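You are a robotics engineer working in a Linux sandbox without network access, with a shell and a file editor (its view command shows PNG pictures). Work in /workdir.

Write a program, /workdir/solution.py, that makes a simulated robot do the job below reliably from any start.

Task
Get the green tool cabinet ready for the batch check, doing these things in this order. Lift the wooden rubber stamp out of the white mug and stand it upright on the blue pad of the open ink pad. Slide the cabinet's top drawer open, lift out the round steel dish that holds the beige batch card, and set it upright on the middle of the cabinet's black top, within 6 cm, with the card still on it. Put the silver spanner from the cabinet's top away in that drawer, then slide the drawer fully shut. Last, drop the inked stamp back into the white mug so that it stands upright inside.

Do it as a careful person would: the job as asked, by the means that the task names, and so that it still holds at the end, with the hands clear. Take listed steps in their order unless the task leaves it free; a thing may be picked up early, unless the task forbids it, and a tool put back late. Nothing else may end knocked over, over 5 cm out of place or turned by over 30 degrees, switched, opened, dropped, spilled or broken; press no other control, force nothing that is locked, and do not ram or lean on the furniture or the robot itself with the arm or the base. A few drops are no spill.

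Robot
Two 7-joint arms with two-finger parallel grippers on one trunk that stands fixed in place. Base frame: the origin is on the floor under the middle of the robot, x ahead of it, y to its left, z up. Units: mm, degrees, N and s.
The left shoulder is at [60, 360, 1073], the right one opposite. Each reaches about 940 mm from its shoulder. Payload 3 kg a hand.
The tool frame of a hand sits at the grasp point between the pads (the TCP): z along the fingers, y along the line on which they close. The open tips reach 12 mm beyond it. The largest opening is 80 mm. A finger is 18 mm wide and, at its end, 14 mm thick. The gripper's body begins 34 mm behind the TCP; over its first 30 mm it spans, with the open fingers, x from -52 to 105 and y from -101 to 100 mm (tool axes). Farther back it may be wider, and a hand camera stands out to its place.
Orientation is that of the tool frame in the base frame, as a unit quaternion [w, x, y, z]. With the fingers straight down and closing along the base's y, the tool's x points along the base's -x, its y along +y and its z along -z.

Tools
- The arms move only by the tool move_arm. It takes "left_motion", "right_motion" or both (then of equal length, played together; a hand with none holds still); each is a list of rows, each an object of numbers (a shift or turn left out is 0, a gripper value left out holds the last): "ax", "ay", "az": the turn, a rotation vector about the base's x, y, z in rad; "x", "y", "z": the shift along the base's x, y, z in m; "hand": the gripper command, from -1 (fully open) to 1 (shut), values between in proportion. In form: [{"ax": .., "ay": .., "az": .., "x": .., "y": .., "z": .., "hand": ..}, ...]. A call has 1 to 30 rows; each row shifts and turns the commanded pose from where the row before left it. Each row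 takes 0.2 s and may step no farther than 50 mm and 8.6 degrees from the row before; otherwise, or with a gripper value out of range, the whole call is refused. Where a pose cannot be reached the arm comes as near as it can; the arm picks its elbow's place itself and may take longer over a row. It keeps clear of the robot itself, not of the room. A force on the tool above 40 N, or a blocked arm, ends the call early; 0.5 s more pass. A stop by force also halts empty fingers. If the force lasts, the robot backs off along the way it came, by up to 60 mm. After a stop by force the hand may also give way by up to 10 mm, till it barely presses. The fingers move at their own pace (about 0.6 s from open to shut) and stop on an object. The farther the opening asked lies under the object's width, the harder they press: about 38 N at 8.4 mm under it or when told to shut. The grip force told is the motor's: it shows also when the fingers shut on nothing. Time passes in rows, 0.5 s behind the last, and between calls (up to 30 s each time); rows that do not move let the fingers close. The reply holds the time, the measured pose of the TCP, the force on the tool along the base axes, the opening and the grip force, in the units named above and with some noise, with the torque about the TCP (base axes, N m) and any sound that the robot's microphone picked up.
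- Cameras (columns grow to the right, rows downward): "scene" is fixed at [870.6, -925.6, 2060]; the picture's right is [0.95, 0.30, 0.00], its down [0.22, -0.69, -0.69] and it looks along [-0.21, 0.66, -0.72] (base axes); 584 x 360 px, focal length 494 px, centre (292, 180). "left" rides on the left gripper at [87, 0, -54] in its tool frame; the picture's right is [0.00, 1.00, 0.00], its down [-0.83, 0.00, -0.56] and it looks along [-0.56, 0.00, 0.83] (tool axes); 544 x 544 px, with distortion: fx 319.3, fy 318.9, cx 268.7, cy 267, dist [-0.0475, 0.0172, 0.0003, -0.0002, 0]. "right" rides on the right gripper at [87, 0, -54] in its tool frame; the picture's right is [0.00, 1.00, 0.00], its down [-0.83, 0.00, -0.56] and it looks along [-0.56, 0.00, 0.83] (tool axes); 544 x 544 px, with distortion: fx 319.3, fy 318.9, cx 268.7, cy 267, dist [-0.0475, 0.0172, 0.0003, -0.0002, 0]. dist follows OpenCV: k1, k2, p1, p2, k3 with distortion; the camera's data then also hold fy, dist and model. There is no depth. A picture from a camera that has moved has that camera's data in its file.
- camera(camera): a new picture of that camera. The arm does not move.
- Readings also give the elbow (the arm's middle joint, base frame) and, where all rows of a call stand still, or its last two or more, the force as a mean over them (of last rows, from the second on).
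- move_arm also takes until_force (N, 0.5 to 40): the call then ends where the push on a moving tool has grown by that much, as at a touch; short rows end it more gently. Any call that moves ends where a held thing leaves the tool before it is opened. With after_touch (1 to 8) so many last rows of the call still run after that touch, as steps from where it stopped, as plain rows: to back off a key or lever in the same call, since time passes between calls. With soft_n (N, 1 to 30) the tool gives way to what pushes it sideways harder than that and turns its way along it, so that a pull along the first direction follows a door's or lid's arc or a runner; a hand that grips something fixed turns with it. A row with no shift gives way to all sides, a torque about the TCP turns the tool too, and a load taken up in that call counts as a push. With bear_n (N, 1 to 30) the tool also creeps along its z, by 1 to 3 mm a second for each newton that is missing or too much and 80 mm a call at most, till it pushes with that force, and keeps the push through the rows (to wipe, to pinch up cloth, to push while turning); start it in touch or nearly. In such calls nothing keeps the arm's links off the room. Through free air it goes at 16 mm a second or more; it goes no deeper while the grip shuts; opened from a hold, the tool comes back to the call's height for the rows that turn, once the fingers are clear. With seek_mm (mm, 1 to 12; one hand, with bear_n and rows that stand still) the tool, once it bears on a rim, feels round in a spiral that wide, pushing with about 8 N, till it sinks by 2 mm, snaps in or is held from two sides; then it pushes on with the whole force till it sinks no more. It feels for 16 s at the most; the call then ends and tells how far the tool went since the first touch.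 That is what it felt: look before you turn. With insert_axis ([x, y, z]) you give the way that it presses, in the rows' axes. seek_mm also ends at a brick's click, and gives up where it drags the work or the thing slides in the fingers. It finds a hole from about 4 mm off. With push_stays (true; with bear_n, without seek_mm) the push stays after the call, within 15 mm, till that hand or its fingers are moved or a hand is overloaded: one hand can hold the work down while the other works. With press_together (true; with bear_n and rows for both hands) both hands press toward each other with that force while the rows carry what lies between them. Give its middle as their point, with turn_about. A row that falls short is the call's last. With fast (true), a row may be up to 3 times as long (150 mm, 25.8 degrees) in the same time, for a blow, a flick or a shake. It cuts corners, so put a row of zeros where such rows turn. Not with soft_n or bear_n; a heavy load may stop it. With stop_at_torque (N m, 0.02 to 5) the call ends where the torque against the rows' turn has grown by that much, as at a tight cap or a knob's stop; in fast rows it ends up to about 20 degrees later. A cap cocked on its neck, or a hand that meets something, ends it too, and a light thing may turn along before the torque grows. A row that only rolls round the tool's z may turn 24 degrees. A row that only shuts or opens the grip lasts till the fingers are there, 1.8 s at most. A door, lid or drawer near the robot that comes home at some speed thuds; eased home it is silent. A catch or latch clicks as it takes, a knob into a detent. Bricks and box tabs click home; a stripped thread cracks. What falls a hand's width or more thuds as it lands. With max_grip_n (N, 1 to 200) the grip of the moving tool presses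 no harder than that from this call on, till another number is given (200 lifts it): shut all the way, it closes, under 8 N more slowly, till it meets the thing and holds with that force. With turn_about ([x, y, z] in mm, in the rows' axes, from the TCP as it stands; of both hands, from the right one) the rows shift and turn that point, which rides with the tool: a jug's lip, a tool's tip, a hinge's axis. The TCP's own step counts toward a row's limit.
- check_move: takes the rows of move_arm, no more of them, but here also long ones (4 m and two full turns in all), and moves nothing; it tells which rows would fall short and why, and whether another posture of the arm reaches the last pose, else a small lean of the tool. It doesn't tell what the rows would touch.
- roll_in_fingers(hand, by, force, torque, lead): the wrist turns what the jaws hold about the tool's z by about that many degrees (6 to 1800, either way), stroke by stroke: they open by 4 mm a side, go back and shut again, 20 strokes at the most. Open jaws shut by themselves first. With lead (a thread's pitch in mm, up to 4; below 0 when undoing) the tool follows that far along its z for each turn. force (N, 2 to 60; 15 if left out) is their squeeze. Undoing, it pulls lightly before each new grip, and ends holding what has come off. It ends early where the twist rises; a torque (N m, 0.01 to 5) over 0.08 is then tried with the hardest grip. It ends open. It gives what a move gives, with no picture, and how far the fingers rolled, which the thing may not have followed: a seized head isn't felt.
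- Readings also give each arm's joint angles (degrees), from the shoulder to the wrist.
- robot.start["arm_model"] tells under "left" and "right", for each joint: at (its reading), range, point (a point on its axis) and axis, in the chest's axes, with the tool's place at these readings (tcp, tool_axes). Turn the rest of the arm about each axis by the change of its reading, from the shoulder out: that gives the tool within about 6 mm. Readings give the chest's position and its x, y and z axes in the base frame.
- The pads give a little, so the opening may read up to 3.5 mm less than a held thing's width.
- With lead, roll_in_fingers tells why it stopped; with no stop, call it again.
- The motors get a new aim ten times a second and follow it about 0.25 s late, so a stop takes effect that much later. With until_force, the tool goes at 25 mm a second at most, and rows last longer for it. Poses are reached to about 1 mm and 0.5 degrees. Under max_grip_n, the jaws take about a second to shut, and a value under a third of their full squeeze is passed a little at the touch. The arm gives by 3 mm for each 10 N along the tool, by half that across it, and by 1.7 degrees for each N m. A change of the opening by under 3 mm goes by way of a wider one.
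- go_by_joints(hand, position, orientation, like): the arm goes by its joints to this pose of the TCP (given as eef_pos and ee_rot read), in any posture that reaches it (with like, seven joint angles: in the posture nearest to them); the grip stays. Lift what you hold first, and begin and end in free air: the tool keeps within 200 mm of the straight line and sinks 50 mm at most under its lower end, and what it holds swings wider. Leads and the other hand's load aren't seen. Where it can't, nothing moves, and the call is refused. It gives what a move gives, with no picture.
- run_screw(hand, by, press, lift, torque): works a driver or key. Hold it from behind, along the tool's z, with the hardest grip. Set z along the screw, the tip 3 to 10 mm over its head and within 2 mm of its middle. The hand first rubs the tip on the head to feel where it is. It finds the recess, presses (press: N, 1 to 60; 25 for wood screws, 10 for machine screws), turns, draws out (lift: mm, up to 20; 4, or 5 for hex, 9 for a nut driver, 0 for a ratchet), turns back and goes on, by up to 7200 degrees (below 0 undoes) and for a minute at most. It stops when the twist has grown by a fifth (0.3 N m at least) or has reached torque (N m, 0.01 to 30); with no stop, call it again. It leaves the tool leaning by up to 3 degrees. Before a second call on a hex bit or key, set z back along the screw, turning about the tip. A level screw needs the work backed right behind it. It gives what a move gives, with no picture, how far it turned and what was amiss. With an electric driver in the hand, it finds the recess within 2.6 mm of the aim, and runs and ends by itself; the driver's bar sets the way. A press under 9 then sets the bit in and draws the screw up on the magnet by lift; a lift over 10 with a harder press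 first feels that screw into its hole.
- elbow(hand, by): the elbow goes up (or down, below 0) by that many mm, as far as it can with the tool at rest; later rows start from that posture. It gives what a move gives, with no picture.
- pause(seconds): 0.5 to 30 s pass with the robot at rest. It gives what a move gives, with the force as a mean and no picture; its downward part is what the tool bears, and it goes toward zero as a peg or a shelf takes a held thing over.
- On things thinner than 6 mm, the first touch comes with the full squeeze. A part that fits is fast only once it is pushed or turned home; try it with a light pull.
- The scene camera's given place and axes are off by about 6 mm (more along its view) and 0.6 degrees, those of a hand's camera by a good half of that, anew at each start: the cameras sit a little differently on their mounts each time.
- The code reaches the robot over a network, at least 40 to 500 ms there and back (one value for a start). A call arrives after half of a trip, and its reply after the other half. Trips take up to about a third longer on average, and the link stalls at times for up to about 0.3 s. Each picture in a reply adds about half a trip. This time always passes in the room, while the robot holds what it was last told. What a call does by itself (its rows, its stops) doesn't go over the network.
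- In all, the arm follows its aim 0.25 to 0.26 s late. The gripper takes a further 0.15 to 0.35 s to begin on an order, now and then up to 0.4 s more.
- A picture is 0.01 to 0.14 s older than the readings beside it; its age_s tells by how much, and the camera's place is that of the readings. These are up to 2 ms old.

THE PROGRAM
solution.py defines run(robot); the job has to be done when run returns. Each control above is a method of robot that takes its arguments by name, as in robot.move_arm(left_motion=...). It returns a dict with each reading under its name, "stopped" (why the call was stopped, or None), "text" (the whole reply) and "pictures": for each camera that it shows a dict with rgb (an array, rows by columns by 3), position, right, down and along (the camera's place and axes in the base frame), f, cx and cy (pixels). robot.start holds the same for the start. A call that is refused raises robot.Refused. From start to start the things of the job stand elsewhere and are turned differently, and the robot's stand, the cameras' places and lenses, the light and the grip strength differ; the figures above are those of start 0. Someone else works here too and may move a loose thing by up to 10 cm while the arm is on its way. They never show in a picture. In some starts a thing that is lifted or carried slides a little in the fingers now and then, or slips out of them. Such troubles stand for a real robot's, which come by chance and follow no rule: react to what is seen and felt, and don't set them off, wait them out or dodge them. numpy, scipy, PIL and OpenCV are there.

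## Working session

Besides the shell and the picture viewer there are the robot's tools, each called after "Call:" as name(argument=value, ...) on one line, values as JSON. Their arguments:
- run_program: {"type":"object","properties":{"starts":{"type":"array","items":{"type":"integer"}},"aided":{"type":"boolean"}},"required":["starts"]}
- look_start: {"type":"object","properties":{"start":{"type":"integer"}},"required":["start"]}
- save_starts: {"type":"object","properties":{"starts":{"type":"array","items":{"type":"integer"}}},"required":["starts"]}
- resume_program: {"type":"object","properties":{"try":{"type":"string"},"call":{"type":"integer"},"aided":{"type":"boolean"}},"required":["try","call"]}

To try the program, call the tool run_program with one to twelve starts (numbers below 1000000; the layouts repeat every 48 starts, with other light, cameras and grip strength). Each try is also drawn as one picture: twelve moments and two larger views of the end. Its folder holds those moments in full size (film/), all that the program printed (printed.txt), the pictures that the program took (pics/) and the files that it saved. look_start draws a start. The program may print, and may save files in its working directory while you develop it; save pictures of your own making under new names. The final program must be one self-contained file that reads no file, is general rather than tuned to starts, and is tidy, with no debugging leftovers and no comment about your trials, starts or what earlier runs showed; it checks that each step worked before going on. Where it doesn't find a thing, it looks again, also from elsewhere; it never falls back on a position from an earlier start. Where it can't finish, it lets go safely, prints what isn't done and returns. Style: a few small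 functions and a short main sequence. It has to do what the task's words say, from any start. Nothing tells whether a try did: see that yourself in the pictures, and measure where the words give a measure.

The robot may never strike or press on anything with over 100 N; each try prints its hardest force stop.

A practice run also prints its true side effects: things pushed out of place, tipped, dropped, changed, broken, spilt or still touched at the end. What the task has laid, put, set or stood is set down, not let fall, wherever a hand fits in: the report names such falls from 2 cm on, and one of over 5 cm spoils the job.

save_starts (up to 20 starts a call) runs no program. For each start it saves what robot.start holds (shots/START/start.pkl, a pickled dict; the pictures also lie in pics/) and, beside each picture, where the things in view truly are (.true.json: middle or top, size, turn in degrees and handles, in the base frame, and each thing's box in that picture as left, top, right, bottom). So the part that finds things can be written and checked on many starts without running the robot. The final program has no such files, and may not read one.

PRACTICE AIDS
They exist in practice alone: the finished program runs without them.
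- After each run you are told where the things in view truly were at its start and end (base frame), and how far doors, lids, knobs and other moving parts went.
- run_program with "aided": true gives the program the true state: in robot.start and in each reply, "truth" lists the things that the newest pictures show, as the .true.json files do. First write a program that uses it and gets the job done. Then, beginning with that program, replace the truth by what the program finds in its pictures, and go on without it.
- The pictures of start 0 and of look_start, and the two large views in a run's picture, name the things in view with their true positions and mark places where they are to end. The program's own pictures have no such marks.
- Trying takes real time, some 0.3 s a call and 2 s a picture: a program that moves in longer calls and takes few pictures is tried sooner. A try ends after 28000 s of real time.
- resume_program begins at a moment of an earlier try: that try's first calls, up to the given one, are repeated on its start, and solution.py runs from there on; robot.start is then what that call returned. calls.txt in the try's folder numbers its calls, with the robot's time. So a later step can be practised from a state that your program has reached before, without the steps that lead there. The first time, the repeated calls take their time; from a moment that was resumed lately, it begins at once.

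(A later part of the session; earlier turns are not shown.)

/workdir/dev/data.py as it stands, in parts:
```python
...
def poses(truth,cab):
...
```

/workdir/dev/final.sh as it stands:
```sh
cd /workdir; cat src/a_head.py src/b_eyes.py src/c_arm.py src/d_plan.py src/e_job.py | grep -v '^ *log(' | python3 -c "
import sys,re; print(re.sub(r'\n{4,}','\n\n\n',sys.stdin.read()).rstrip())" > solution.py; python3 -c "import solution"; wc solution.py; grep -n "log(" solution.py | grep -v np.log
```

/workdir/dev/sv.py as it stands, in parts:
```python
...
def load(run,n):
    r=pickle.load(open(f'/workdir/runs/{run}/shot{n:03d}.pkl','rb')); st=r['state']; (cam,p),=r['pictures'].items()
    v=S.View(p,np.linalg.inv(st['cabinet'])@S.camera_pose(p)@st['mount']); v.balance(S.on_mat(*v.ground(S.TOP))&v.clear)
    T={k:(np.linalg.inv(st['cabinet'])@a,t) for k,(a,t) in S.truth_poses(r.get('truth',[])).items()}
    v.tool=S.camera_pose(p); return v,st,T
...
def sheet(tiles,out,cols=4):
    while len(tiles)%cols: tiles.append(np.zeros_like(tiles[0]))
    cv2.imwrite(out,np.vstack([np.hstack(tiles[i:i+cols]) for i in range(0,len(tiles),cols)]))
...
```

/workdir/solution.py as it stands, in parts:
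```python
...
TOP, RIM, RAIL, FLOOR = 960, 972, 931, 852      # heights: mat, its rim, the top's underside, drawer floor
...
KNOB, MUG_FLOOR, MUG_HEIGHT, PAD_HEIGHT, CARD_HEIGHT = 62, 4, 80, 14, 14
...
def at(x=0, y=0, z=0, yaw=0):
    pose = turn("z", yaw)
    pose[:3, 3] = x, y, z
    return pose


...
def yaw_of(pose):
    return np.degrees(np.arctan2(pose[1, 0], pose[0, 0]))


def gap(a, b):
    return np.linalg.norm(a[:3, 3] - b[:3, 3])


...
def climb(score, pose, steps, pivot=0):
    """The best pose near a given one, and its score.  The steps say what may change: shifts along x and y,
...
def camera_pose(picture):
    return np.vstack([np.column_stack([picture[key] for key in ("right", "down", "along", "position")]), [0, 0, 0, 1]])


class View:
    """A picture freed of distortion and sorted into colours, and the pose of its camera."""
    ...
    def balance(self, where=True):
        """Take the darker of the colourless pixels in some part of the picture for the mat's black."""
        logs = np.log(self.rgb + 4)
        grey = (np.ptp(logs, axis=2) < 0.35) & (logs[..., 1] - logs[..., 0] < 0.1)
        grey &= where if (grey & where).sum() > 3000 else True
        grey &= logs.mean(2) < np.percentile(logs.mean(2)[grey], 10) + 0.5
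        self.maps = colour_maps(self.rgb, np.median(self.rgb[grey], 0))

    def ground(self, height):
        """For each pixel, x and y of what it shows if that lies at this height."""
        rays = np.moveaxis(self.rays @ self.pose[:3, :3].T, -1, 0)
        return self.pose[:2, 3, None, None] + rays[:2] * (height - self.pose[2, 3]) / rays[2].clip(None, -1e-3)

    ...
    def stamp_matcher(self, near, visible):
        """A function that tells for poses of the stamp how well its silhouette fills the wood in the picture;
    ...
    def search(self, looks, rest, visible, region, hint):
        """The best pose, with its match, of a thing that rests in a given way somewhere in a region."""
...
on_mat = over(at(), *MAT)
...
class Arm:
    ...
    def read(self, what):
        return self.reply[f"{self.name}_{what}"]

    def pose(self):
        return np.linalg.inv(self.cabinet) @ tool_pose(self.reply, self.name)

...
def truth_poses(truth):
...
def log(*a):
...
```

```bash
cd /workdir; for d in runs/042_start*; do echo $d $(grep -c "^early" $d/log.txt) early: $(grep -cE "^early [2-9][0-9]" $d/log.txt) reach: $(grep -c "out of reach" $d/log.txt); done; for d in runs/042_start*; do grep -B6 -A3 -E "^early [2-9][0-9]" $d/log.txt | grep -E "held|early|move 1[0-9]|TRAIL" | sed -E 's/ q \[[^]]*\]//; s/stopped in row//; s/ F \[[^]]*\]//' | cut -c1-120 | sed "s/^/${d#runs/042_start} /"; done | head -60
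```

```text
runs/042_start20 12 early: 0 reach: 0
runs/042_start493 11 early: 2 reach: 0
runs/042_start494 15 early: 3 reach: 10
runs/042_start499 10 early: 0 reach: 0
runs/042_start500 20 early: 5 reach: 0
runs/042_start502 15 early: 0 reach: 0
493    held stamp! 0.79 [ -63 -238 1055] y-75 err [-2.9 -0.2 -0.8] true [ -60 -238 1056] y-77 t5 tilt 6
493 #23 42.3 R move 18 3 [ -63.5 -239.4 1101.5] w 30.1  7 (right hand): touch
493 early 51.56039779049684
493 plan TRAIL above [ -65 -238] t0 down [ -61 -240] t0 away [ -61 -240] t0
493    held stamp! 0.91 [ -56 -237 1055] y-74 err [-0.7 -0.2 -0.5]
493 #256 468.7 R move 18 3 [ -54.7 -237.4 1106.2] w 28.9  7 (right hand): touch
493 early 53.36327109554508
493 plan TRAIL above [ -58 -235] t0 down [ -50 -239] t0 away [ -50 -239] t0
494    held stamp! 0.88 [ -71 -143 1053] y-148 err [-2.3  6.6 -2.4] WRONG true [ -68 -150 1055] y67 t5 tilt 6
494 #88 159.7 R move 18 3 [ -75.  -145.6 1104.9] w 29.0  7 (right hand): touch
494 early 50.465575675226646
494 plan TRAIL above [ -73 -147] t0 down [ -74 -151] t0 away [ -74 -151] t0
494    held stamp! 0.88 [ -70 -149 1051] y-150 err [-4.4  5.8 -2.1] WRONG true [ -66 -155 1053] y67 t7 tilt 6
494 #96 171.4 R move 18 3 [ -74.6 -148.9 1103.3] w 28.8  7 (right hand): touch
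494 early 49.1497868458703
494 plan TRAIL above [ -74 -151] t0 down [ -74 -155] t0 away [ -74 -155] t0
494    held stamp! 0.86 [ -72 -155 1058] y-150 err [-1.8  6.6 -3.3] WRONG true [ -70 -162 1061] y68 t6 tilt 7
494 #104 182.9 R move 18 3 [ -75.1 -153.4 1106.6] w 28.7  7 (right hand): touch
494 early 50.65854249231068
494 plan TRAIL above [ -74 -155] t0 down [ -75 -156] t0 away [ -75 -156] t0
500    held stamp! 0.94 [ -66 -163 1053] y-73 err [-2.8 -0.6  0.3]
500 #172 352.6 R move 18 3 [ -66.5 -159.  1104.4] w 29.8  7 (right hand): touch
500 early 53.78342389388261
500 plan TRAIL above [ -66 -163] t0 down [ -66 -162] t0 away [ -66 -162] t0
500    held stamp! 0.94 [ -66 -159 1055] y-73 err [-1.9 -0.6  0.7]
500 #180 366.8 R move 18 3 [ -65.2 -154.7 1104.8] w 29.8  6 (right hand): touch
500 early 54.60740978534689
500 plan TRAIL above [ -66 -162] t0 down [ -66 -156] t0 away [ -66 -156] t0
500    held stamp! 0.87 [ -66 -154 1056] y-87 err [-8.6  1.5  4.1] WRONG true [ -58 -155 1052] y-117 t8 tilt 9
500 #210 425.3 R move 18 3 [ -65.8 -151.1 1103.1] w 29.8  6 (right hand): touch
500 early 58.24849983423728
500 plan TRAIL above [ -66 -155] t0 down [ -62 -153] t0 away [ -62 -153] t0
500    held stamp! 0.90 [ -63 -153 1053] y-76 err [-0.4 -3.9 -1. ]
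500 #218 440.5 R move 18 3 [ -59.8 -153.1 1101.9] w 29.8  7 (right hand): touch
500 early 50.5828175558372
500 plan TRAIL above [ -62 -153] t0 down [ -62 -151] t0 away [ -62 -151] t0
500    held stamp! 0.86 [ -64 -150 1058] y-89 err [-10.8   0.2   3.2] WRONG true [ -53 -150 1055] y-119 t9 tilt 9
500 #226 454.9 R move 18 3 [ -61.2 -147.7 1099.9] w 29.8  6 (right hand): touch
500 early 55.79261108994921
500 plan TRAIL above [ -62 -151] t0 down [ -56 -149] t0 away [ -56 -149] t0
```

```bash
cd /workdir; grep -hE "^early [2-9][0-9]" runs/02[2356]_start*/log.txt | wc -l; ls -d runs/02[2356]_start* | wc -l; cat > /tmp/held.py <<'EOF'
import sys,glob,pickle,re,time; sys.path.insert(0,'/workdir')
import numpy as np, cv2
from solution import *
def fit(view,expected,yaws,rounds=1):
    match, knob = view.stamp_matcher(expected, np.ones_like(view.clear)), expected @ [0, 0, KNOB, 1]
    def score_of(poses):
        moved, tilted = (poses @ [0, 0, KNOB, 1] - knob) / 60, poses[:, :, 2] - expected[:, 2]
        return match(poses) - (moved ** 2 + 0.6 * tilted ** 2).sum(1) + 0.015 * (poses[:, :, 0] @ expected[:, 0] - 1)
    seeds = [climb(score_of, expected @ at(yaw=yaw), [2, 2, 15, 2, 8, 8], KNOB) for yaw in yaws]
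    p,s=max(seeds, key=lambda seed: seed[1])
    for _ in range(rounds): p,s=climb(score_of,p,[1, 1, 4, 1, 2, 2], KNOB)
    return p,s
for d in ['042_start494','042_start500','042_start493','040_start499','041_start502']:
    L=open(f'/workdir/runs/{d}/log.txt').read().split('\n')
    for i,l in enumerate(L):
        if not re.match(r'early [2-9]\d',l): continue
        j=max(k for k in range(i) if ' camera ' in L[k]); n=int(L[j].split()[0][1:])
        r=pickle.load(open(f'/workdir/runs/{d}/shot%03d.pkl'%n,'rb')); st=r['state']; T=truth_poses(r['truth']); C=np.linalg.inv(st['cabinet'])
        s=C@T['stamp'][0]; hand,pic=list(r['pictures'].items())[0]
        view=View(pic,C@camera_pose(pic)@st['mount']); view.balance(on_mat(*view.ground(TOP))&view.clear)
        m=re.search(r'held stamp! \S+ \[\s*(\S+)\s+(\S+)\s+(\S+)\] y(\S+)',L[j+1]); e=at(*map(float,m.groups()))
        o=[]
        for yaws,ex in (((0,-45,45,90),e),((0,-30,30,-60,60,90),e),((0,),s)):
            p,sc=fit(view,ex,yaws); o.append('%.3f y%d t%d e%.1f'%(sc,yaw_of(p),np.degrees(np.arccos(p[2,2].clip(-1,1))),gap(p,s)))
        print(d,n,'pitch %d'%np.degrees(np.arcsin(-view.pose[2,2])),'true y%d t%d'%(yaw_of(s),T['stamp'][1]),'|',' | '.join(o))
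EOF
python /tmp/held.py
```

```text
5
46
042_start494 86 pitch 72 true y67 t6 | 0.884 y-149 t1 e6.7 | 0.885 y-149 t1 e6.8 | 0.867 y30 t1 e6.7
042_start494 94 pitch 71 true y67 t6 | 0.877 y-150 t1 e7.3 | 0.877 y-150 t1 e7.3 | 0.864 y29 t1 e7.1
042_start494 102 pitch 71 true y68 t7 | 0.863 y-151 t1 e7.1 | 0.863 y-150 t1 e7.4 | 0.854 y28 t2 e7.0
042_start500 170 pitch 75 true y-80 t2 | 0.938 y-74 t0 e2.8 | 0.937 y-74 t0 e2.8 | 0.937 y-73 t0 e3.1
042_start500 178 pitch 73 true y-76 t1 | 0.939 y-72 t0 e2.3 | 0.939 y-72 t0 e2.3 | 0.936 y-71 t0 e2.6
042_start500 208 pitch 75 true y-117 t9 | 0.865 y-86 t1 e10.0 | 0.865 y-86 t1 e10.0 | 0.869 y-115 t9 e6.0
042_start500 216 pitch 83 true y-78 t2 | 0.898 y-75 t2 e4.0 | 0.898 y-75 t2 e4.0 | 0.892 y-71 t1 e4.2
042_start500 224 pitch 76 true y-119 t9 | 0.863 y-90 t1 e11.3 | 0.864 y-88 t0 e12.0 | 0.854 y-110 t7 e6.0
042_start493 21 pitch 10 true y-77 t6 | 0.787 y-74 t0 e3.6 | 0.787 y-74 t0 e3.6 | 0.785 y-75 t2 e2.4
042_start493 254 pitch 6 true y105 t2 | 0.912 y-73 t1 e1.8 | 0.913 y-74 t1 e1.4 | 0.912 y106 t2 e2.0
040_start499 60 pitch 74 true y157 t5 | 0.788 y-149 t0 e5.3 | 0.788 y-149 t1 e5.6 | 0.760 y160 t4 e7.9
040_start499 70 pitch 73 true y156 t5 | 0.799 y-149 t1 e6.6 | 0.802 y-149 t0 e6.9 | 0.768 y158 t6 e7.8
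040_start499 78 pitch 73 true y157 t7 | 0.785 y-145 t1 e8.8 | 0.788 y-150 t1 e7.9 | 0.758 y159 t5 e7.8
041_start502 47 pitch 76 true y-160 t4 | 0.926 y-149 t0 e5.9 | 0.926 y-148 t0 e6.2 | 0.922 y-149 t0 e5.5
041_start502 184 pitch 6 true y104 t1 | 0.935 y-75 t0 e1.3 | 0.935 y-75 t0 e1.3 | 0.935 y104 t0 e1.3
041_start502 260 pitch 73 true y28 t4 | 0.888 y2 t1 e2.7 | 0.888 y1 t1 e2.9 | 0.878 y3 t2 e2.3
041_start502 268 pitch 73 true y27 t4 | 0.891 y0 t0 e1.1 | 0.892 y0 t1 e1.2 | 0.881 y1 t0 e0.9
```

```bash
cd /workdir; rm -f runs/03[7]_start*/shot*.pkl runs/04[012]_start*/shot*.pkl; sh dev/final.sh; cp solution.py dev/pure_v3.py; rm -rf src_bak6; cp -r src src_bak6; diff dev/pure_v2.py solution.py
```

```text
 1284  8661 68054 solution.py
165a166,168
> MOUTH = circle(40.8, 79, BRIGHT, 54)
> 
> 
173c176
<     return np.vstack([circle(40.8, 79, BRIGHT, 54), wall, *handle])
---
>     return np.vstack([MOUTH, wall, *handle])
454c457
<             if name == "stamp" and score > 0 and pose[2, 3] == TOP + MUG_FLOOR:
---
>             if name == "stamp" and score > 0 and np.isclose(pose[2, 3], TOP + MUG_FLOOR):
474a478,486
>     def fit_mouth(self, view, stamp):
>         """If the stamp is held over the mug, tell the mug's place more closely by its rim."""
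>         mug = self.room.things["mug"]
>         if gap(stamp, mug @ at(z=MUG_HEIGHT)) < 55:
>             visible = view.clear & (cv2.dilate(view.maps[WOOD], np.ones((9, 9))) < 0.5) & ~view.cover(stamp, *STAMP_PARTS)
>             pose, score = climb(view.matcher(MOUTH, 1.3, stamp[:3, 3], visible), mug, [1.5, 1.5])
>             if score > 0.35 and gap(pose, mug) < 6:
>                 self.room.things["mug"] = pose
> 
1049a1062
>             self.eyes.fit_mouth(view, pose)
1072c1085
<         """Lower the held thing till it touches; unless it has met something too early, let go and look at it."""
---
>         """Lower the held thing to its place; unless it has met something too early, let go and look at it."""
1074,1075c1087,1092
<         beyond = 2 if FLOOR + 5 < (goal @ np.linalg.inv(grip))[2, 3] < RAIL else 12
<         if arm.move(above, raised(above, min(above[2, 3], goal[2, 3] + 110)), step=25):
---
>         place, approach = goal @ np.linalg.inv(grip), [raised(above, min(above[2, 3], goal[2, 3] + 110))]
>         beyond = 2 if FLOOR + 5 < place[2, 3] < RAIL else 12
>         if self.room.in_mug(place):
>             *approach, near = (shifted(near, [0, 0, z]) for z in (4, -3, -4))   # to take up the arm's play first
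>             goal, beyond = shifted(goal, [0, 0, 14]), 0     # any lower, the fingers could catch under the mug's lip
>         if arm.move(above, *approach, step=25):
1079,1080d1095
<                 if self.room.in_mug(pose):
<                     arm.move(shifted(arm.aim, [0, 0, 6]))       # lower down, opening fingers would jam in the mug
```

Call:
run_program(starts=[504,505,506,507,508,509,510,511,512,513,514,515], aided=false)

```text
start 504: the program ran to its end; ended at 359 s after 161 calls; force stops 0; side effects: none; picture: runs/043_start504/film.png
truly, at the start (base frame, mm): rubber stamp middle [875.0, -97.0, 1003.0], turned 45.0 degrees; ink pad top [692.0, 338.0, 974.0], turned 38.0 degrees; top tool cabinet drawer middle [685.0, 49.0, 872.0], slid to 0.0 (shut 0.0, open 375.0); tool cabinet top top [755.0, 119.0, 960.0], turned -45.0 degrees; spanner middle [581.0, 113.0, 964.0], turned 60.0 degrees; enamel mug middle [885.0, -86.0, 1000.0], turned 45.0 degrees
truly, at the end (base frame, mm): rubber stamp middle [873.0, -100.0, 1003.0], turned -31.0 degrees; ink pad top [693.0, 338.0, 974.0], turned 38.0 degrees; top tool cabinet drawer middle [685.0, 49.0, 872.0], slid to -0.0 (shut 0.0, open 375.0); steel parts dish middle [754.0, 120.0, 977.0], turned 44.0 degrees; tool cabinet top top [755.0, 119.0, 960.0], turned -45.0 degrees; enamel mug middle [886.0, -85.0, 1000.0], turned 45.0 degrees
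truly, parts that move: top tool cabinet drawer slides from 0 (shut) to 375 (open) mm: 0 at the start, 0 to 364.9 on the way, -0 at the end; second tool cabinet drawer slides from 0 (shut) to 375 (open) mm: 0 at the start, 0 to 0 on the way, 0 at the end; third tool cabinet drawer slides from 0 (shut) to 375 (open) mm: 0 at the start, 0 to 0 on the way, 0 at the end; fourth tool cabinet drawer slides from 0 (shut) to 375 (open) mm: 0 at the start, 0 to 0 on the way, 0 at the end

start 505: the program ran to its end; ended at 397 s after 171 calls; force stops 0; side effects: none; picture: runs/043_start505/film.png
truly, at the start (base frame, mm): rubber stamp middle [720.0, -300.0, 1003.0], turned 0.0 degrees; ink pad top [890.0, 102.0, 974.0], turned 73.0 degrees; top tool cabinet drawer middle [719.0, -100.0, 872.0], slid to 0.0 (shut 0.0, open 375.0); tool cabinet top top [818.0, -100.0, 960.0], turned -90.0 degrees; spanner middle [616.0, -170.0, 964.0], turned -83.0 degrees; enamel mug middle [735.0, -300.0, 1000.0], turned 0.0 degrees
truly, at the end (base frame, mm): rubber stamp middle [718.0, -301.0, 1003.0], turned -1.0 degrees; ink pad top [890.0, 102.0, 974.0], turned 73.0 degrees; top tool cabinet drawer middle [719.0, -100.0, 872.0], slid to -0.0 (shut 0.0, open 375.0); steel parts dish middle [814.0, -103.0, 977.0], turned 119.0 degrees; tool cabinet top top [818.0, -100.0, 960.0], turned -90.0 degrees; enamel mug middle [735.0, -300.0, 1000.0], turned 0.0 degrees
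truly, parts that move: top tool cabinet drawer slides from 0 (shut) to 375 (open) mm: 0 at the start, 0 to 367.5 on the way, -0 at the end; second tool cabinet drawer slides from 0 (shut) to 375 (open) mm: 0 at the start, 0 to 0 on the way, 0 at the end; third tool cabinet drawer slides from 0 (shut) to 375 (open) mm: 0 at the start, 0 to 0 on the way, 0 at the end; fourth tool cabinet drawer slides from 0 (shut) to 375 (open) mm: 0 at the start, 0 to 0 on the way, 0 at the end

start 506: the program ran to its end; ended at 432 s after 197 calls; force stops 0; side effects: none; picture: runs/043_start506/film.png
truly, at the start (base frame, mm): rubber stamp middle [708.0, -250.0, 1003.0], turned 0.0 degrees; ink pad top [819.0, 132.0, 974.0], turned 25.0 degrees; top tool cabinet drawer middle [719.0, -50.0, 872.0], slid to 0.0 (shut 0.0, open 375.0); tool cabinet top top [818.0, -50.0, 960.0], turned -90.0 degrees; spanner middle [652.0, -85.0, 964.0], turned 124.0 degrees; enamel mug middle [723.0, -250.0, 1000.0], turned 0.0 degrees
truly, at the end (base frame, mm): rubber stamp middle [706.0, -249.0, 1003.0], turned -180.0 degrees; ink pad top [819.0, 132.0, 974.0], turned 25.0 degrees; top tool cabinet drawer middle [719.0, -50.0, 872.0], slid to -0.0 (shut 0.0, open 375.0); steel parts dish middle [812.0, -50.0, 977.0], turned -102.0 degrees; tool cabinet top top [818.0, -50.0, 960.0], turned -90.0 degrees; enamel mug middle [723.0, -250.0, 1000.0], turned 0.0 degrees
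truly, parts that move: top tool cabinet drawer slides from 0 (shut) to 375 (open) mm: 0 at the start, 0 to 366.5 on the way, -0 at the end; second tool cabinet drawer slides from 0 (shut) to 375 (open) mm: 0 at the start, 0 to 0 on the way, 0 at the end; third tool cabinet drawer slides from 0 (shut) to 375 (open) mm: 0 at the start, 0 to 0 on the way, 0 at the end; fourth tool cabinet drawer slides from 0 (shut) to 375 (open) mm: 0 at the start, 0 to 0 on the way, 0 at the end

start 507: the program ran to its end; ended at 390 s after 162 calls; force stops 0; side effects: none; picture: runs/043_start507/film.png
truly, at the start (base frame, mm): rubber stamp middle [750.0, -238.0, 1003.0], turned 0.0 degrees; ink pad top [858.0, 170.0, 974.0], turned -168.0 degrees; top tool cabinet drawer middle [719.0, -100.0, 872.0], slid to 0.0 (shut 0.0, open 375.0); tool cabinet top top [818.0, -100.0, 960.0], turned -90.0 degrees; spanner middle [668.0, -183.0, 964.0], turned -85.0 degrees; enamel mug middle [765.0, -238.0, 1000.0], turned 0.0 degrees; ink pad middle [866.0, 135.0, 968.0], turned -168.0 degrees
truly, at the end (base frame, mm): rubber stamp middle [748.0, -239.0, 1003.0], turned -1.0 degrees; ink pad top [858.0, 170.0, 974.0], turned -168.0 degrees; top tool cabinet drawer middle [719.0, -100.0, 872.0], slid to -0.0 (shut 0.0, open 375.0); steel parts dish middle [820.0, -98.0, 977.0], turned 21.0 degrees; tool cabinet top top [818.0, -100.0, 960.0], turned -90.0 degrees; enamel mug middle [765.0, -239.0, 1000.0], turned 0.0 degrees
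truly, parts that move: top tool cabinet drawer slides from 0 (shut) to 375 (open) mm: 0 at the start, 0 to 365.7 on the way, -0 at the end; second tool cabinet drawer slides from 0 (shut) to 375 (open) mm: 0 at the start, 0 to 0 on the way, 0 at the end; third tool cabinet drawer slides from 0 (shut) to 375 (open) mm: 0 at the start, 0 to 0 on the way, 0 at the end; fourth tool cabinet drawer slides from 0 (shut) to 375 (open) mm: 0 at the start, 0 to 0 on the way, 0 at the end

start 508: the program ran to its end; ended at 293 s after 124 calls; force stops 0; side effects: none; picture: runs/043_start508/film.png
truly, at the start (base frame, mm): rubber stamp middle [750.0, -227.0, 1003.0], turned 0.0 degrees; ink pad top [775.0, 157.0, 974.0], turned -13.0 degrees; top tool cabinet drawer middle [719.0, -50.0, 872.0], slid to 0.0 (shut 0.0, open 375.0); tool cabinet top top [818.0, -50.0, 960.0], turned -90.0 degrees; spanner middle [671.0, -43.0, 964.0], turned -117.0 degrees; enamel mug middle [765.0, -227.0, 1000.0], turned 0.0 degrees
truly, at the end (base frame, mm): rubber stamp middle [750.0, -224.0, 1003.0], turned -70.0 degrees; ink pad top [775.0, 157.0, 974.0], turned -13.0 degrees; top tool cabinet drawer middle [719.0, -50.0, 872.0], slid to -0.0 (shut 0.0, open 375.0); steel parts dish middle [815.0, -48.0, 977.0], turned 103.0 degrees; tool cabinet top top [818.0, -50.0, 960.0], turned -90.0 degrees; spanner middle [780.0, -49.0, 856.0], turned 1.0 degrees; enamel mug middle [765.0, -226.0, 1000.0], turned 0.0 degrees
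truly, parts that move: top tool cabinet drawer slides from 0 (shut) to 375 (open) mm: 0 at the start, 0 to 368.6 on the way, -0 at the end; second tool cabinet drawer slides from 0 (shut) to 375 (open) mm: 0 at the start, 0 to 0 on the way, 0 at the end; third tool cabinet drawer slides from 0 (shut) to 375 (open) mm: 0 at the start, 0 to 0 on the way, 0 at the end; fourth tool cabinet drawer slides from 0 (shut) to 375 (open) mm: 0 at the start, 0 to 0 on the way, 0 at the end

start 509: the program ran to its end; ended at 267 s after 134 calls; force stops 0; side effects: none; picture: runs/043_start509/film.png
truly, at the start (base frame, mm): rubber stamp middle [686.0, 375.0, 1003.0], turned 45.0 degrees; ink pad top [624.0, 750.0, 974.0], turned 74.0 degrees; top tool cabinet drawer middle [544.0, 473.0, 872.0], slid to 0.0 (shut 0.0, open 375.0); tool cabinet top top [614.0, 543.0, 960.0], turned -45.0 degrees; spanner middle [550.0, 365.0, 964.0], turned 115.0 degrees; enamel mug middle [697.0, 385.0, 1000.0], turned 45.0 degrees
truly, at the end (base frame, mm): rubber stamp middle [684.0, 372.0, 1003.0], turned 43.0 degrees; ink pad top [624.0, 750.0, 974.0], turned 74.0 degrees; top tool cabinet drawer middle [544.0, 473.0, 872.0], slid to -0.0 (shut 0.0, open 375.0); steel parts dish middle [611.0, 543.0, 977.0], turned 45.0 degrees; tool cabinet top top [614.0, 543.0, 960.0], turned -45.0 degrees; enamel mug middle [697.0, 385.0, 1000.0], turned 45.0 degrees; batch card middle [612.0, 543.0, 974.0], turned 45.0 degrees; ink pad middle [589.0, 760.0, 968.0], turned 74.0 degrees
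truly, parts that move: top tool cabinet drawer slides from 0 (shut) to 375 (open) mm: 0 at the start, 0 to 182.2 on the way, -0 at the end; second tool cabinet drawer slides from 0 (shut) to 375 (open) mm: 0 at the start, 0 to 0 on the way, 0 at the end; third tool cabinet drawer slides from 0 (shut) to 375 (open) mm: 0 at the start, 0 to 0 on the way, 0 at the end; fourth tool cabinet drawer slides from 0 (shut) to 375 (open) mm: 0 at the start, 0 to 0 on the way, 0 at the end

start 510: the program ran to its end; ended at 260 s after 128 calls; force stops 0; side effects: none; picture: runs/043_start510/film.png
truly, at the start (base frame, mm): rubber stamp middle [692.0, 439.0, 1003.0], turned 45.0 degrees; ink pad top [587.0, 854.0, 974.0], turned -164.0 degrees; top tool cabinet drawer middle [579.0, 509.0, 872.0], slid to 0.0 (shut 0.0, open 375.0); tool cabinet top top [649.0, 578.0, 960.0], turned -45.0 degrees; spanner middle [521.0, 465.0, 964.0], turned -46.0 degrees; enamel mug middle [703.0, 450.0, 1000.0], turned 45.0 degrees
truly, at the end (base frame, mm): rubber stamp middle [689.0, 442.0, 1003.0], turned 50.0 degrees; ink pad top [588.0, 855.0, 974.0], turned -164.0 degrees; top tool cabinet drawer middle [579.0, 509.0, 872.0], slid to -0.0 (shut 0.0, open 375.0); steel parts dish middle [649.0, 578.0, 977.0], turned -136.0 degrees; tool cabinet top top [649.0, 578.0, 960.0], turned -45.0 degrees; enamel mug middle [702.0, 450.0, 1000.0], turned 45.0 degrees; batch card middle [649.0, 578.0, 974.0], turned -136.0 degrees; green sole unit middle [458.0, -670.0, 921.0], turned 135.0 degrees
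truly, parts that move: top tool cabinet drawer slides from 0 (shut) to 375 (open) mm: 0 at the start, 0 to 214 on the way, -0 at the end; second tool cabinet drawer slides from 0 (shut) to 375 (open) mm: 0 at the start, 0 to 0 on the way, 0 at the end; third tool cabinet drawer slides from 0 (shut) to 375 (open) mm: 0 at the start, 0 to 0 on the way, 0 at the end; fourth tool cabinet drawer slides from 0 (shut) to 375 (open) mm: 0 at the start, 0 to 0 on the way, 0 at the end

start 511: the program ran to its end; ended at 438 s after 195 calls; force stops 0; side effects: none; picture: runs/043_start511/film.png
truly, at the start (base frame, mm): rubber stamp middle [750.0, -184.0, 1003.0], turned 0.0 degrees; ink pad top [870.0, 233.0, 974.0], turned -177.0 degrees; top tool cabinet drawer middle [719.0, -50.0, 872.0], slid to 0.0 (shut 0.0, open 375.0); tool cabinet top top [818.0, -50.0, 960.0], turned -90.0 degrees; spanner middle [818.0, 70.0, 964.0], turned -166.0 degrees; enamel mug middle [765.0, -184.0, 1000.0], turned 0.0 degrees
truly, at the end (base frame, mm): rubber stamp middle [750.0, -184.0, 1003.0], turned 0.0 degrees; ink pad top [870.0, 233.0, 974.0], turned -177.0 degrees; top tool cabinet drawer middle [719.0, -50.0, 872.0], slid to -0.0 (shut 0.0, open 375.0); steel parts dish middle [814.0, -49.0, 977.0], turned -140.0 degrees; tool cabinet top top [818.0, -50.0, 960.0], turned -90.0 degrees; enamel mug middle [765.0, -183.0, 1000.0], turned 0.0 degrees
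truly, parts that move: top tool cabinet drawer slides from 0 (shut) to 375 (open) mm: 0 at the start, 0 to 366.3 on the way, -0 at the end; second tool cabinet drawer slides from 0 (shut) to 375 (open) mm: 0 at the start, 0 to 0 on the way, 0 at the end; third tool cabinet drawer slides from 0 (shut) to 375 (open) mm: 0 at the start, 0 to 0 on the way, 0 at the end; fourth tool cabinet drawer slides from 0 (shut) to 375 (open) mm: 0 at the start, 0 to 0 on the way, 0 at the end

start 512: the program ran to its end; ended at 307 s after 145 calls; force stops 0; side effects: none; picture: runs/043_start512/film.png
truly, at the start (base frame, mm): rubber stamp middle [702.0, -150.0, 1003.0], turned 0.0 degrees; ink pad top [851.0, 250.0, 974.0], turned 98.0 degrees; top tool cabinet drawer middle [719.0, 50.0, 872.0], slid to 0.0 (shut 0.0, open 375.0); tool cabinet top top [818.0, 50.0, 960.0], turned -90.0 degrees; spanner middle [644.0, 76.0, 964.0], turned 82.0 degrees; enamel mug middle [717.0, -150.0, 1000.0], turned 0.0 degrees; ink pad middle [815.0, 245.0, 968.0], turned 98.0 degrees
truly, at the end (base frame, mm): rubber stamp middle [703.0, -151.0, 1003.0], turned 89.0 degrees; ink pad top [851.0, 250.0, 974.0], turned 98.0 degrees; top tool cabinet drawer middle [719.0, 50.0, 872.0], slid to -0.0 (shut 0.0, open 375.0); steel parts dish middle [819.0, 51.0, 977.0], turned 102.0 degrees; tool cabinet top top [818.0, 50.0, 960.0], turned -90.0 degrees; enamel mug middle [721.0, -152.0, 1000.0], turned 1.0 degrees; rubber mallet middle [370.0, -728.0, 929.0], turned 85.0 degrees
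truly, parts that move: top tool cabinet drawer slides from 0 (shut) to 375 (open) mm: 0 at the start, 0 to 363.4 on the way, -0 at the end; second tool cabinet drawer slides from 0 (shut) to 375 (open) mm: 0 at the start, 0 to 0 on the way, 0 at the end; third tool cabinet drawer slides from 0 (shut) to 375 (open) mm: 0 at the start, 0 to 0 on the way, 0 at the end; fourth tool cabinet drawer slides from 0 (shut) to 375 (open) mm: 0 at the start, 0 to 0 on the way, 0 at the end

start 513: the program ran to its end; ended at 367 s after 158 calls; force stops 0; side effects: none; picture: runs/043_start513/film.png
truly, at the start (base frame, mm): rubber stamp middle [695.0, -250.0, 1003.0], turned 0.0 degrees; ink pad top [859.0, 173.0, 974.0], turned 118.0 degrees; top tool cabinet drawer middle [719.0, -50.0, 872.0], slid to 0.0 (shut 0.0, open 375.0); tool cabinet top top [818.0, -50.0, 960.0], turned -90.0 degrees; spanner middle [667.0, 97.0, 964.0], turned -79.0 degrees; enamel mug middle [710.0, -250.0, 1000.0], turned 0.0 degrees
truly, at the end (base frame, mm): rubber stamp middle [693.0, -249.0, 1003.0], turned 0.0 degrees; top tool cabinet drawer middle [719.0, -50.0, 872.0], slid to -0.0 (shut 0.0, open 375.0); steel parts dish middle [816.0, -52.0, 977.0], turned -159.0 degrees; tool cabinet top top [818.0, -50.0, 960.0], turned -90.0 degrees; enamel mug middle [710.0, -250.0, 1000.0], turned 0.0 degrees
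truly, parts that move: top tool cabinet drawer slides from 0 (shut) to 375 (open) mm: 0 at the start, 0 to 365.2 on the way, -0 at the end; second tool cabinet drawer slides from 0 (shut) to 375 (open) mm: 0 at the start, 0 to 0 on the way, 0 at the end; third tool cabinet drawer slides from 0 (shut) to 375 (open) mm: 0 at the start, 0 to 0 on the way, 0 at the end; fourth tool cabinet drawer slides from 0 (shut) to 375 (open) mm: 0 at the start, 0 to 0 on the way, 0 at the end

start 514: the program ran to its end; ended at 322 s after 137 calls; force stops 0; side effects: none; picture: runs/043_start514/film.png
truly, at the start (base frame, mm): rubber stamp middle [750.0, -223.0, 1003.0], turned 0.0 degrees; ink pad top [686.0, 131.0, 974.0], turned -103.0 degrees; top tool cabinet drawer middle [719.0, -50.0, 872.0], slid to 0.0 (shut 0.0, open 375.0); tool cabinet top top [818.0, -50.0, 960.0], turned -90.0 degrees; spanner middle [631.0, -119.0, 964.0], turned -104.0 degrees; enamel mug middle [765.0, -223.0, 1000.0], turned 0.0 degrees; ink pad middle [721.0, 123.0, 968.0], turned -103.0 degrees
truly, at the end (base frame, mm): rubber stamp middle [745.0, -222.0, 1003.0], turned -149.0 degrees; ink pad top [686.0, 131.0, 974.0], turned -103.0 degrees; top tool cabinet drawer middle [719.0, -50.0, 872.0], slid to -0.0 (shut 0.0, open 375.0); steel parts dish middle [818.0, -49.0, 977.0], turned 101.0 degrees; tool cabinet top top [818.0, -50.0, 960.0], turned -90.0 degrees; spanner middle [777.0, -49.0, 856.0], turned 1.0 degrees; enamel mug middle [763.0, -221.0, 1000.0], turned 1.0 degrees
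truly, parts that move: top tool cabinet drawer slides from 0 (shut) to 375 (open) mm: 0 at the start, 0 to 361.2 on the way, -0 at the end; second tool cabinet drawer slides from 0 (shut) to 375 (open) mm: 0 at the start, 0 to 0 on the way, 0 at the end; third tool cabinet drawer slides from 0 (shut) to 375 (open) mm: 0 at the start, 0 to 0 on the way, 0 at the end; fourth tool cabinet drawer slides from 0 (shut) to 375 (open) mm: 0 at the start, 0 to 0 on the way, 0 at the end

start 515: the program ran to its end; ended at 342 s after 158 calls; force stops 0; side effects: none; picture: runs/043_start515/film.png
truly, at the start (base frame, mm): rubber stamp middle [750.0, -228.0, 1003.0], turned 0.0 degrees; ink pad top [840.0, 217.0, 974.0], turned 89.0 degrees; top tool cabinet drawer middle [719.0, 0.0, 872.0], slid to 0.0 (shut 0.0, open 375.0); tool cabinet top top [818.0, 0.0, 960.0], turned -90.0 degrees; spanner middle [642.0, -40.0, 964.0], turned -63.0 degrees; enamel mug middle [765.0, -228.0, 1000.0], turned 0.0 degrees
truly, at the end (base frame, mm): rubber stamp middle [752.0, -229.0, 1003.0], turned 1.0 degrees; ink pad top [840.0, 216.0, 974.0], turned 89.0 degrees; top tool cabinet drawer middle [719.0, 0.0, 872.0], slid to -0.0 (shut 0.0, open 375.0); steel parts dish middle [816.0, 7.0, 977.0], turned 168.0 degrees; tool cabinet top top [818.0, 0.0, 960.0], turned -90.0 degrees; enamel mug middle [765.0, -229.0, 1000.0], turned 0.0 degrees
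truly, parts that move: top tool cabinet drawer slides from 0 (shut) to 375 (open) mm: 0 at the start, 0 to 366.1 on the way, -0 at the end; second tool cabinet drawer slides from 0 (shut) to 375 (open) mm: 0 at the start, 0 to 0 on the way, 0 at the end; third tool cabinet drawer slides from 0 (shut) to 375 (open) mm: 0 at the start, 0 to 0 on the way, 0 at the end; fourth tool cabinet drawer slides from 0 (shut) to 375 (open) mm: 0 at the start, 0 to 0 on the way, 0 at the end
```

```bash
cd /workdir; cat > dev/sheet.py <<'EOF'
# sheet.py runprefix out : for each try, the film frames nearest the spanner's stowing and the end
import sys,glob,cv2,numpy as np
rows=[]
for d in sorted(glob.glob(f'runs/{sys.argv[1]}_start*')):
    fs=sorted(glob.glob(d+'/film/*.png')); ims=[]
    for i in (7,8,11):
        im=cv2.imread(fs[i]); im=cv2.resize(im,(330,int(330*im.shape[0]/im.shape[1])),interpolation=cv2.INTER_AREA)
        cv2.putText(im,d.split('start')[1]+' '+fs[i].split('_')[-1][:-4],(3,14),0,0.5,(0,255,255),1); ims.append(im)
    rows.append(np.hstack(ims))
if len(rows)%2: rows.append(rows[0]*0)
cv2.imwrite(sys.argv[2],np.vstack([np.hstack(rows[i:i+2]) for i in range(0,len(rows),2)]))
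EOF
python dev/sheet.py 043 /tmp/s.png
```

```text
(no output)
```

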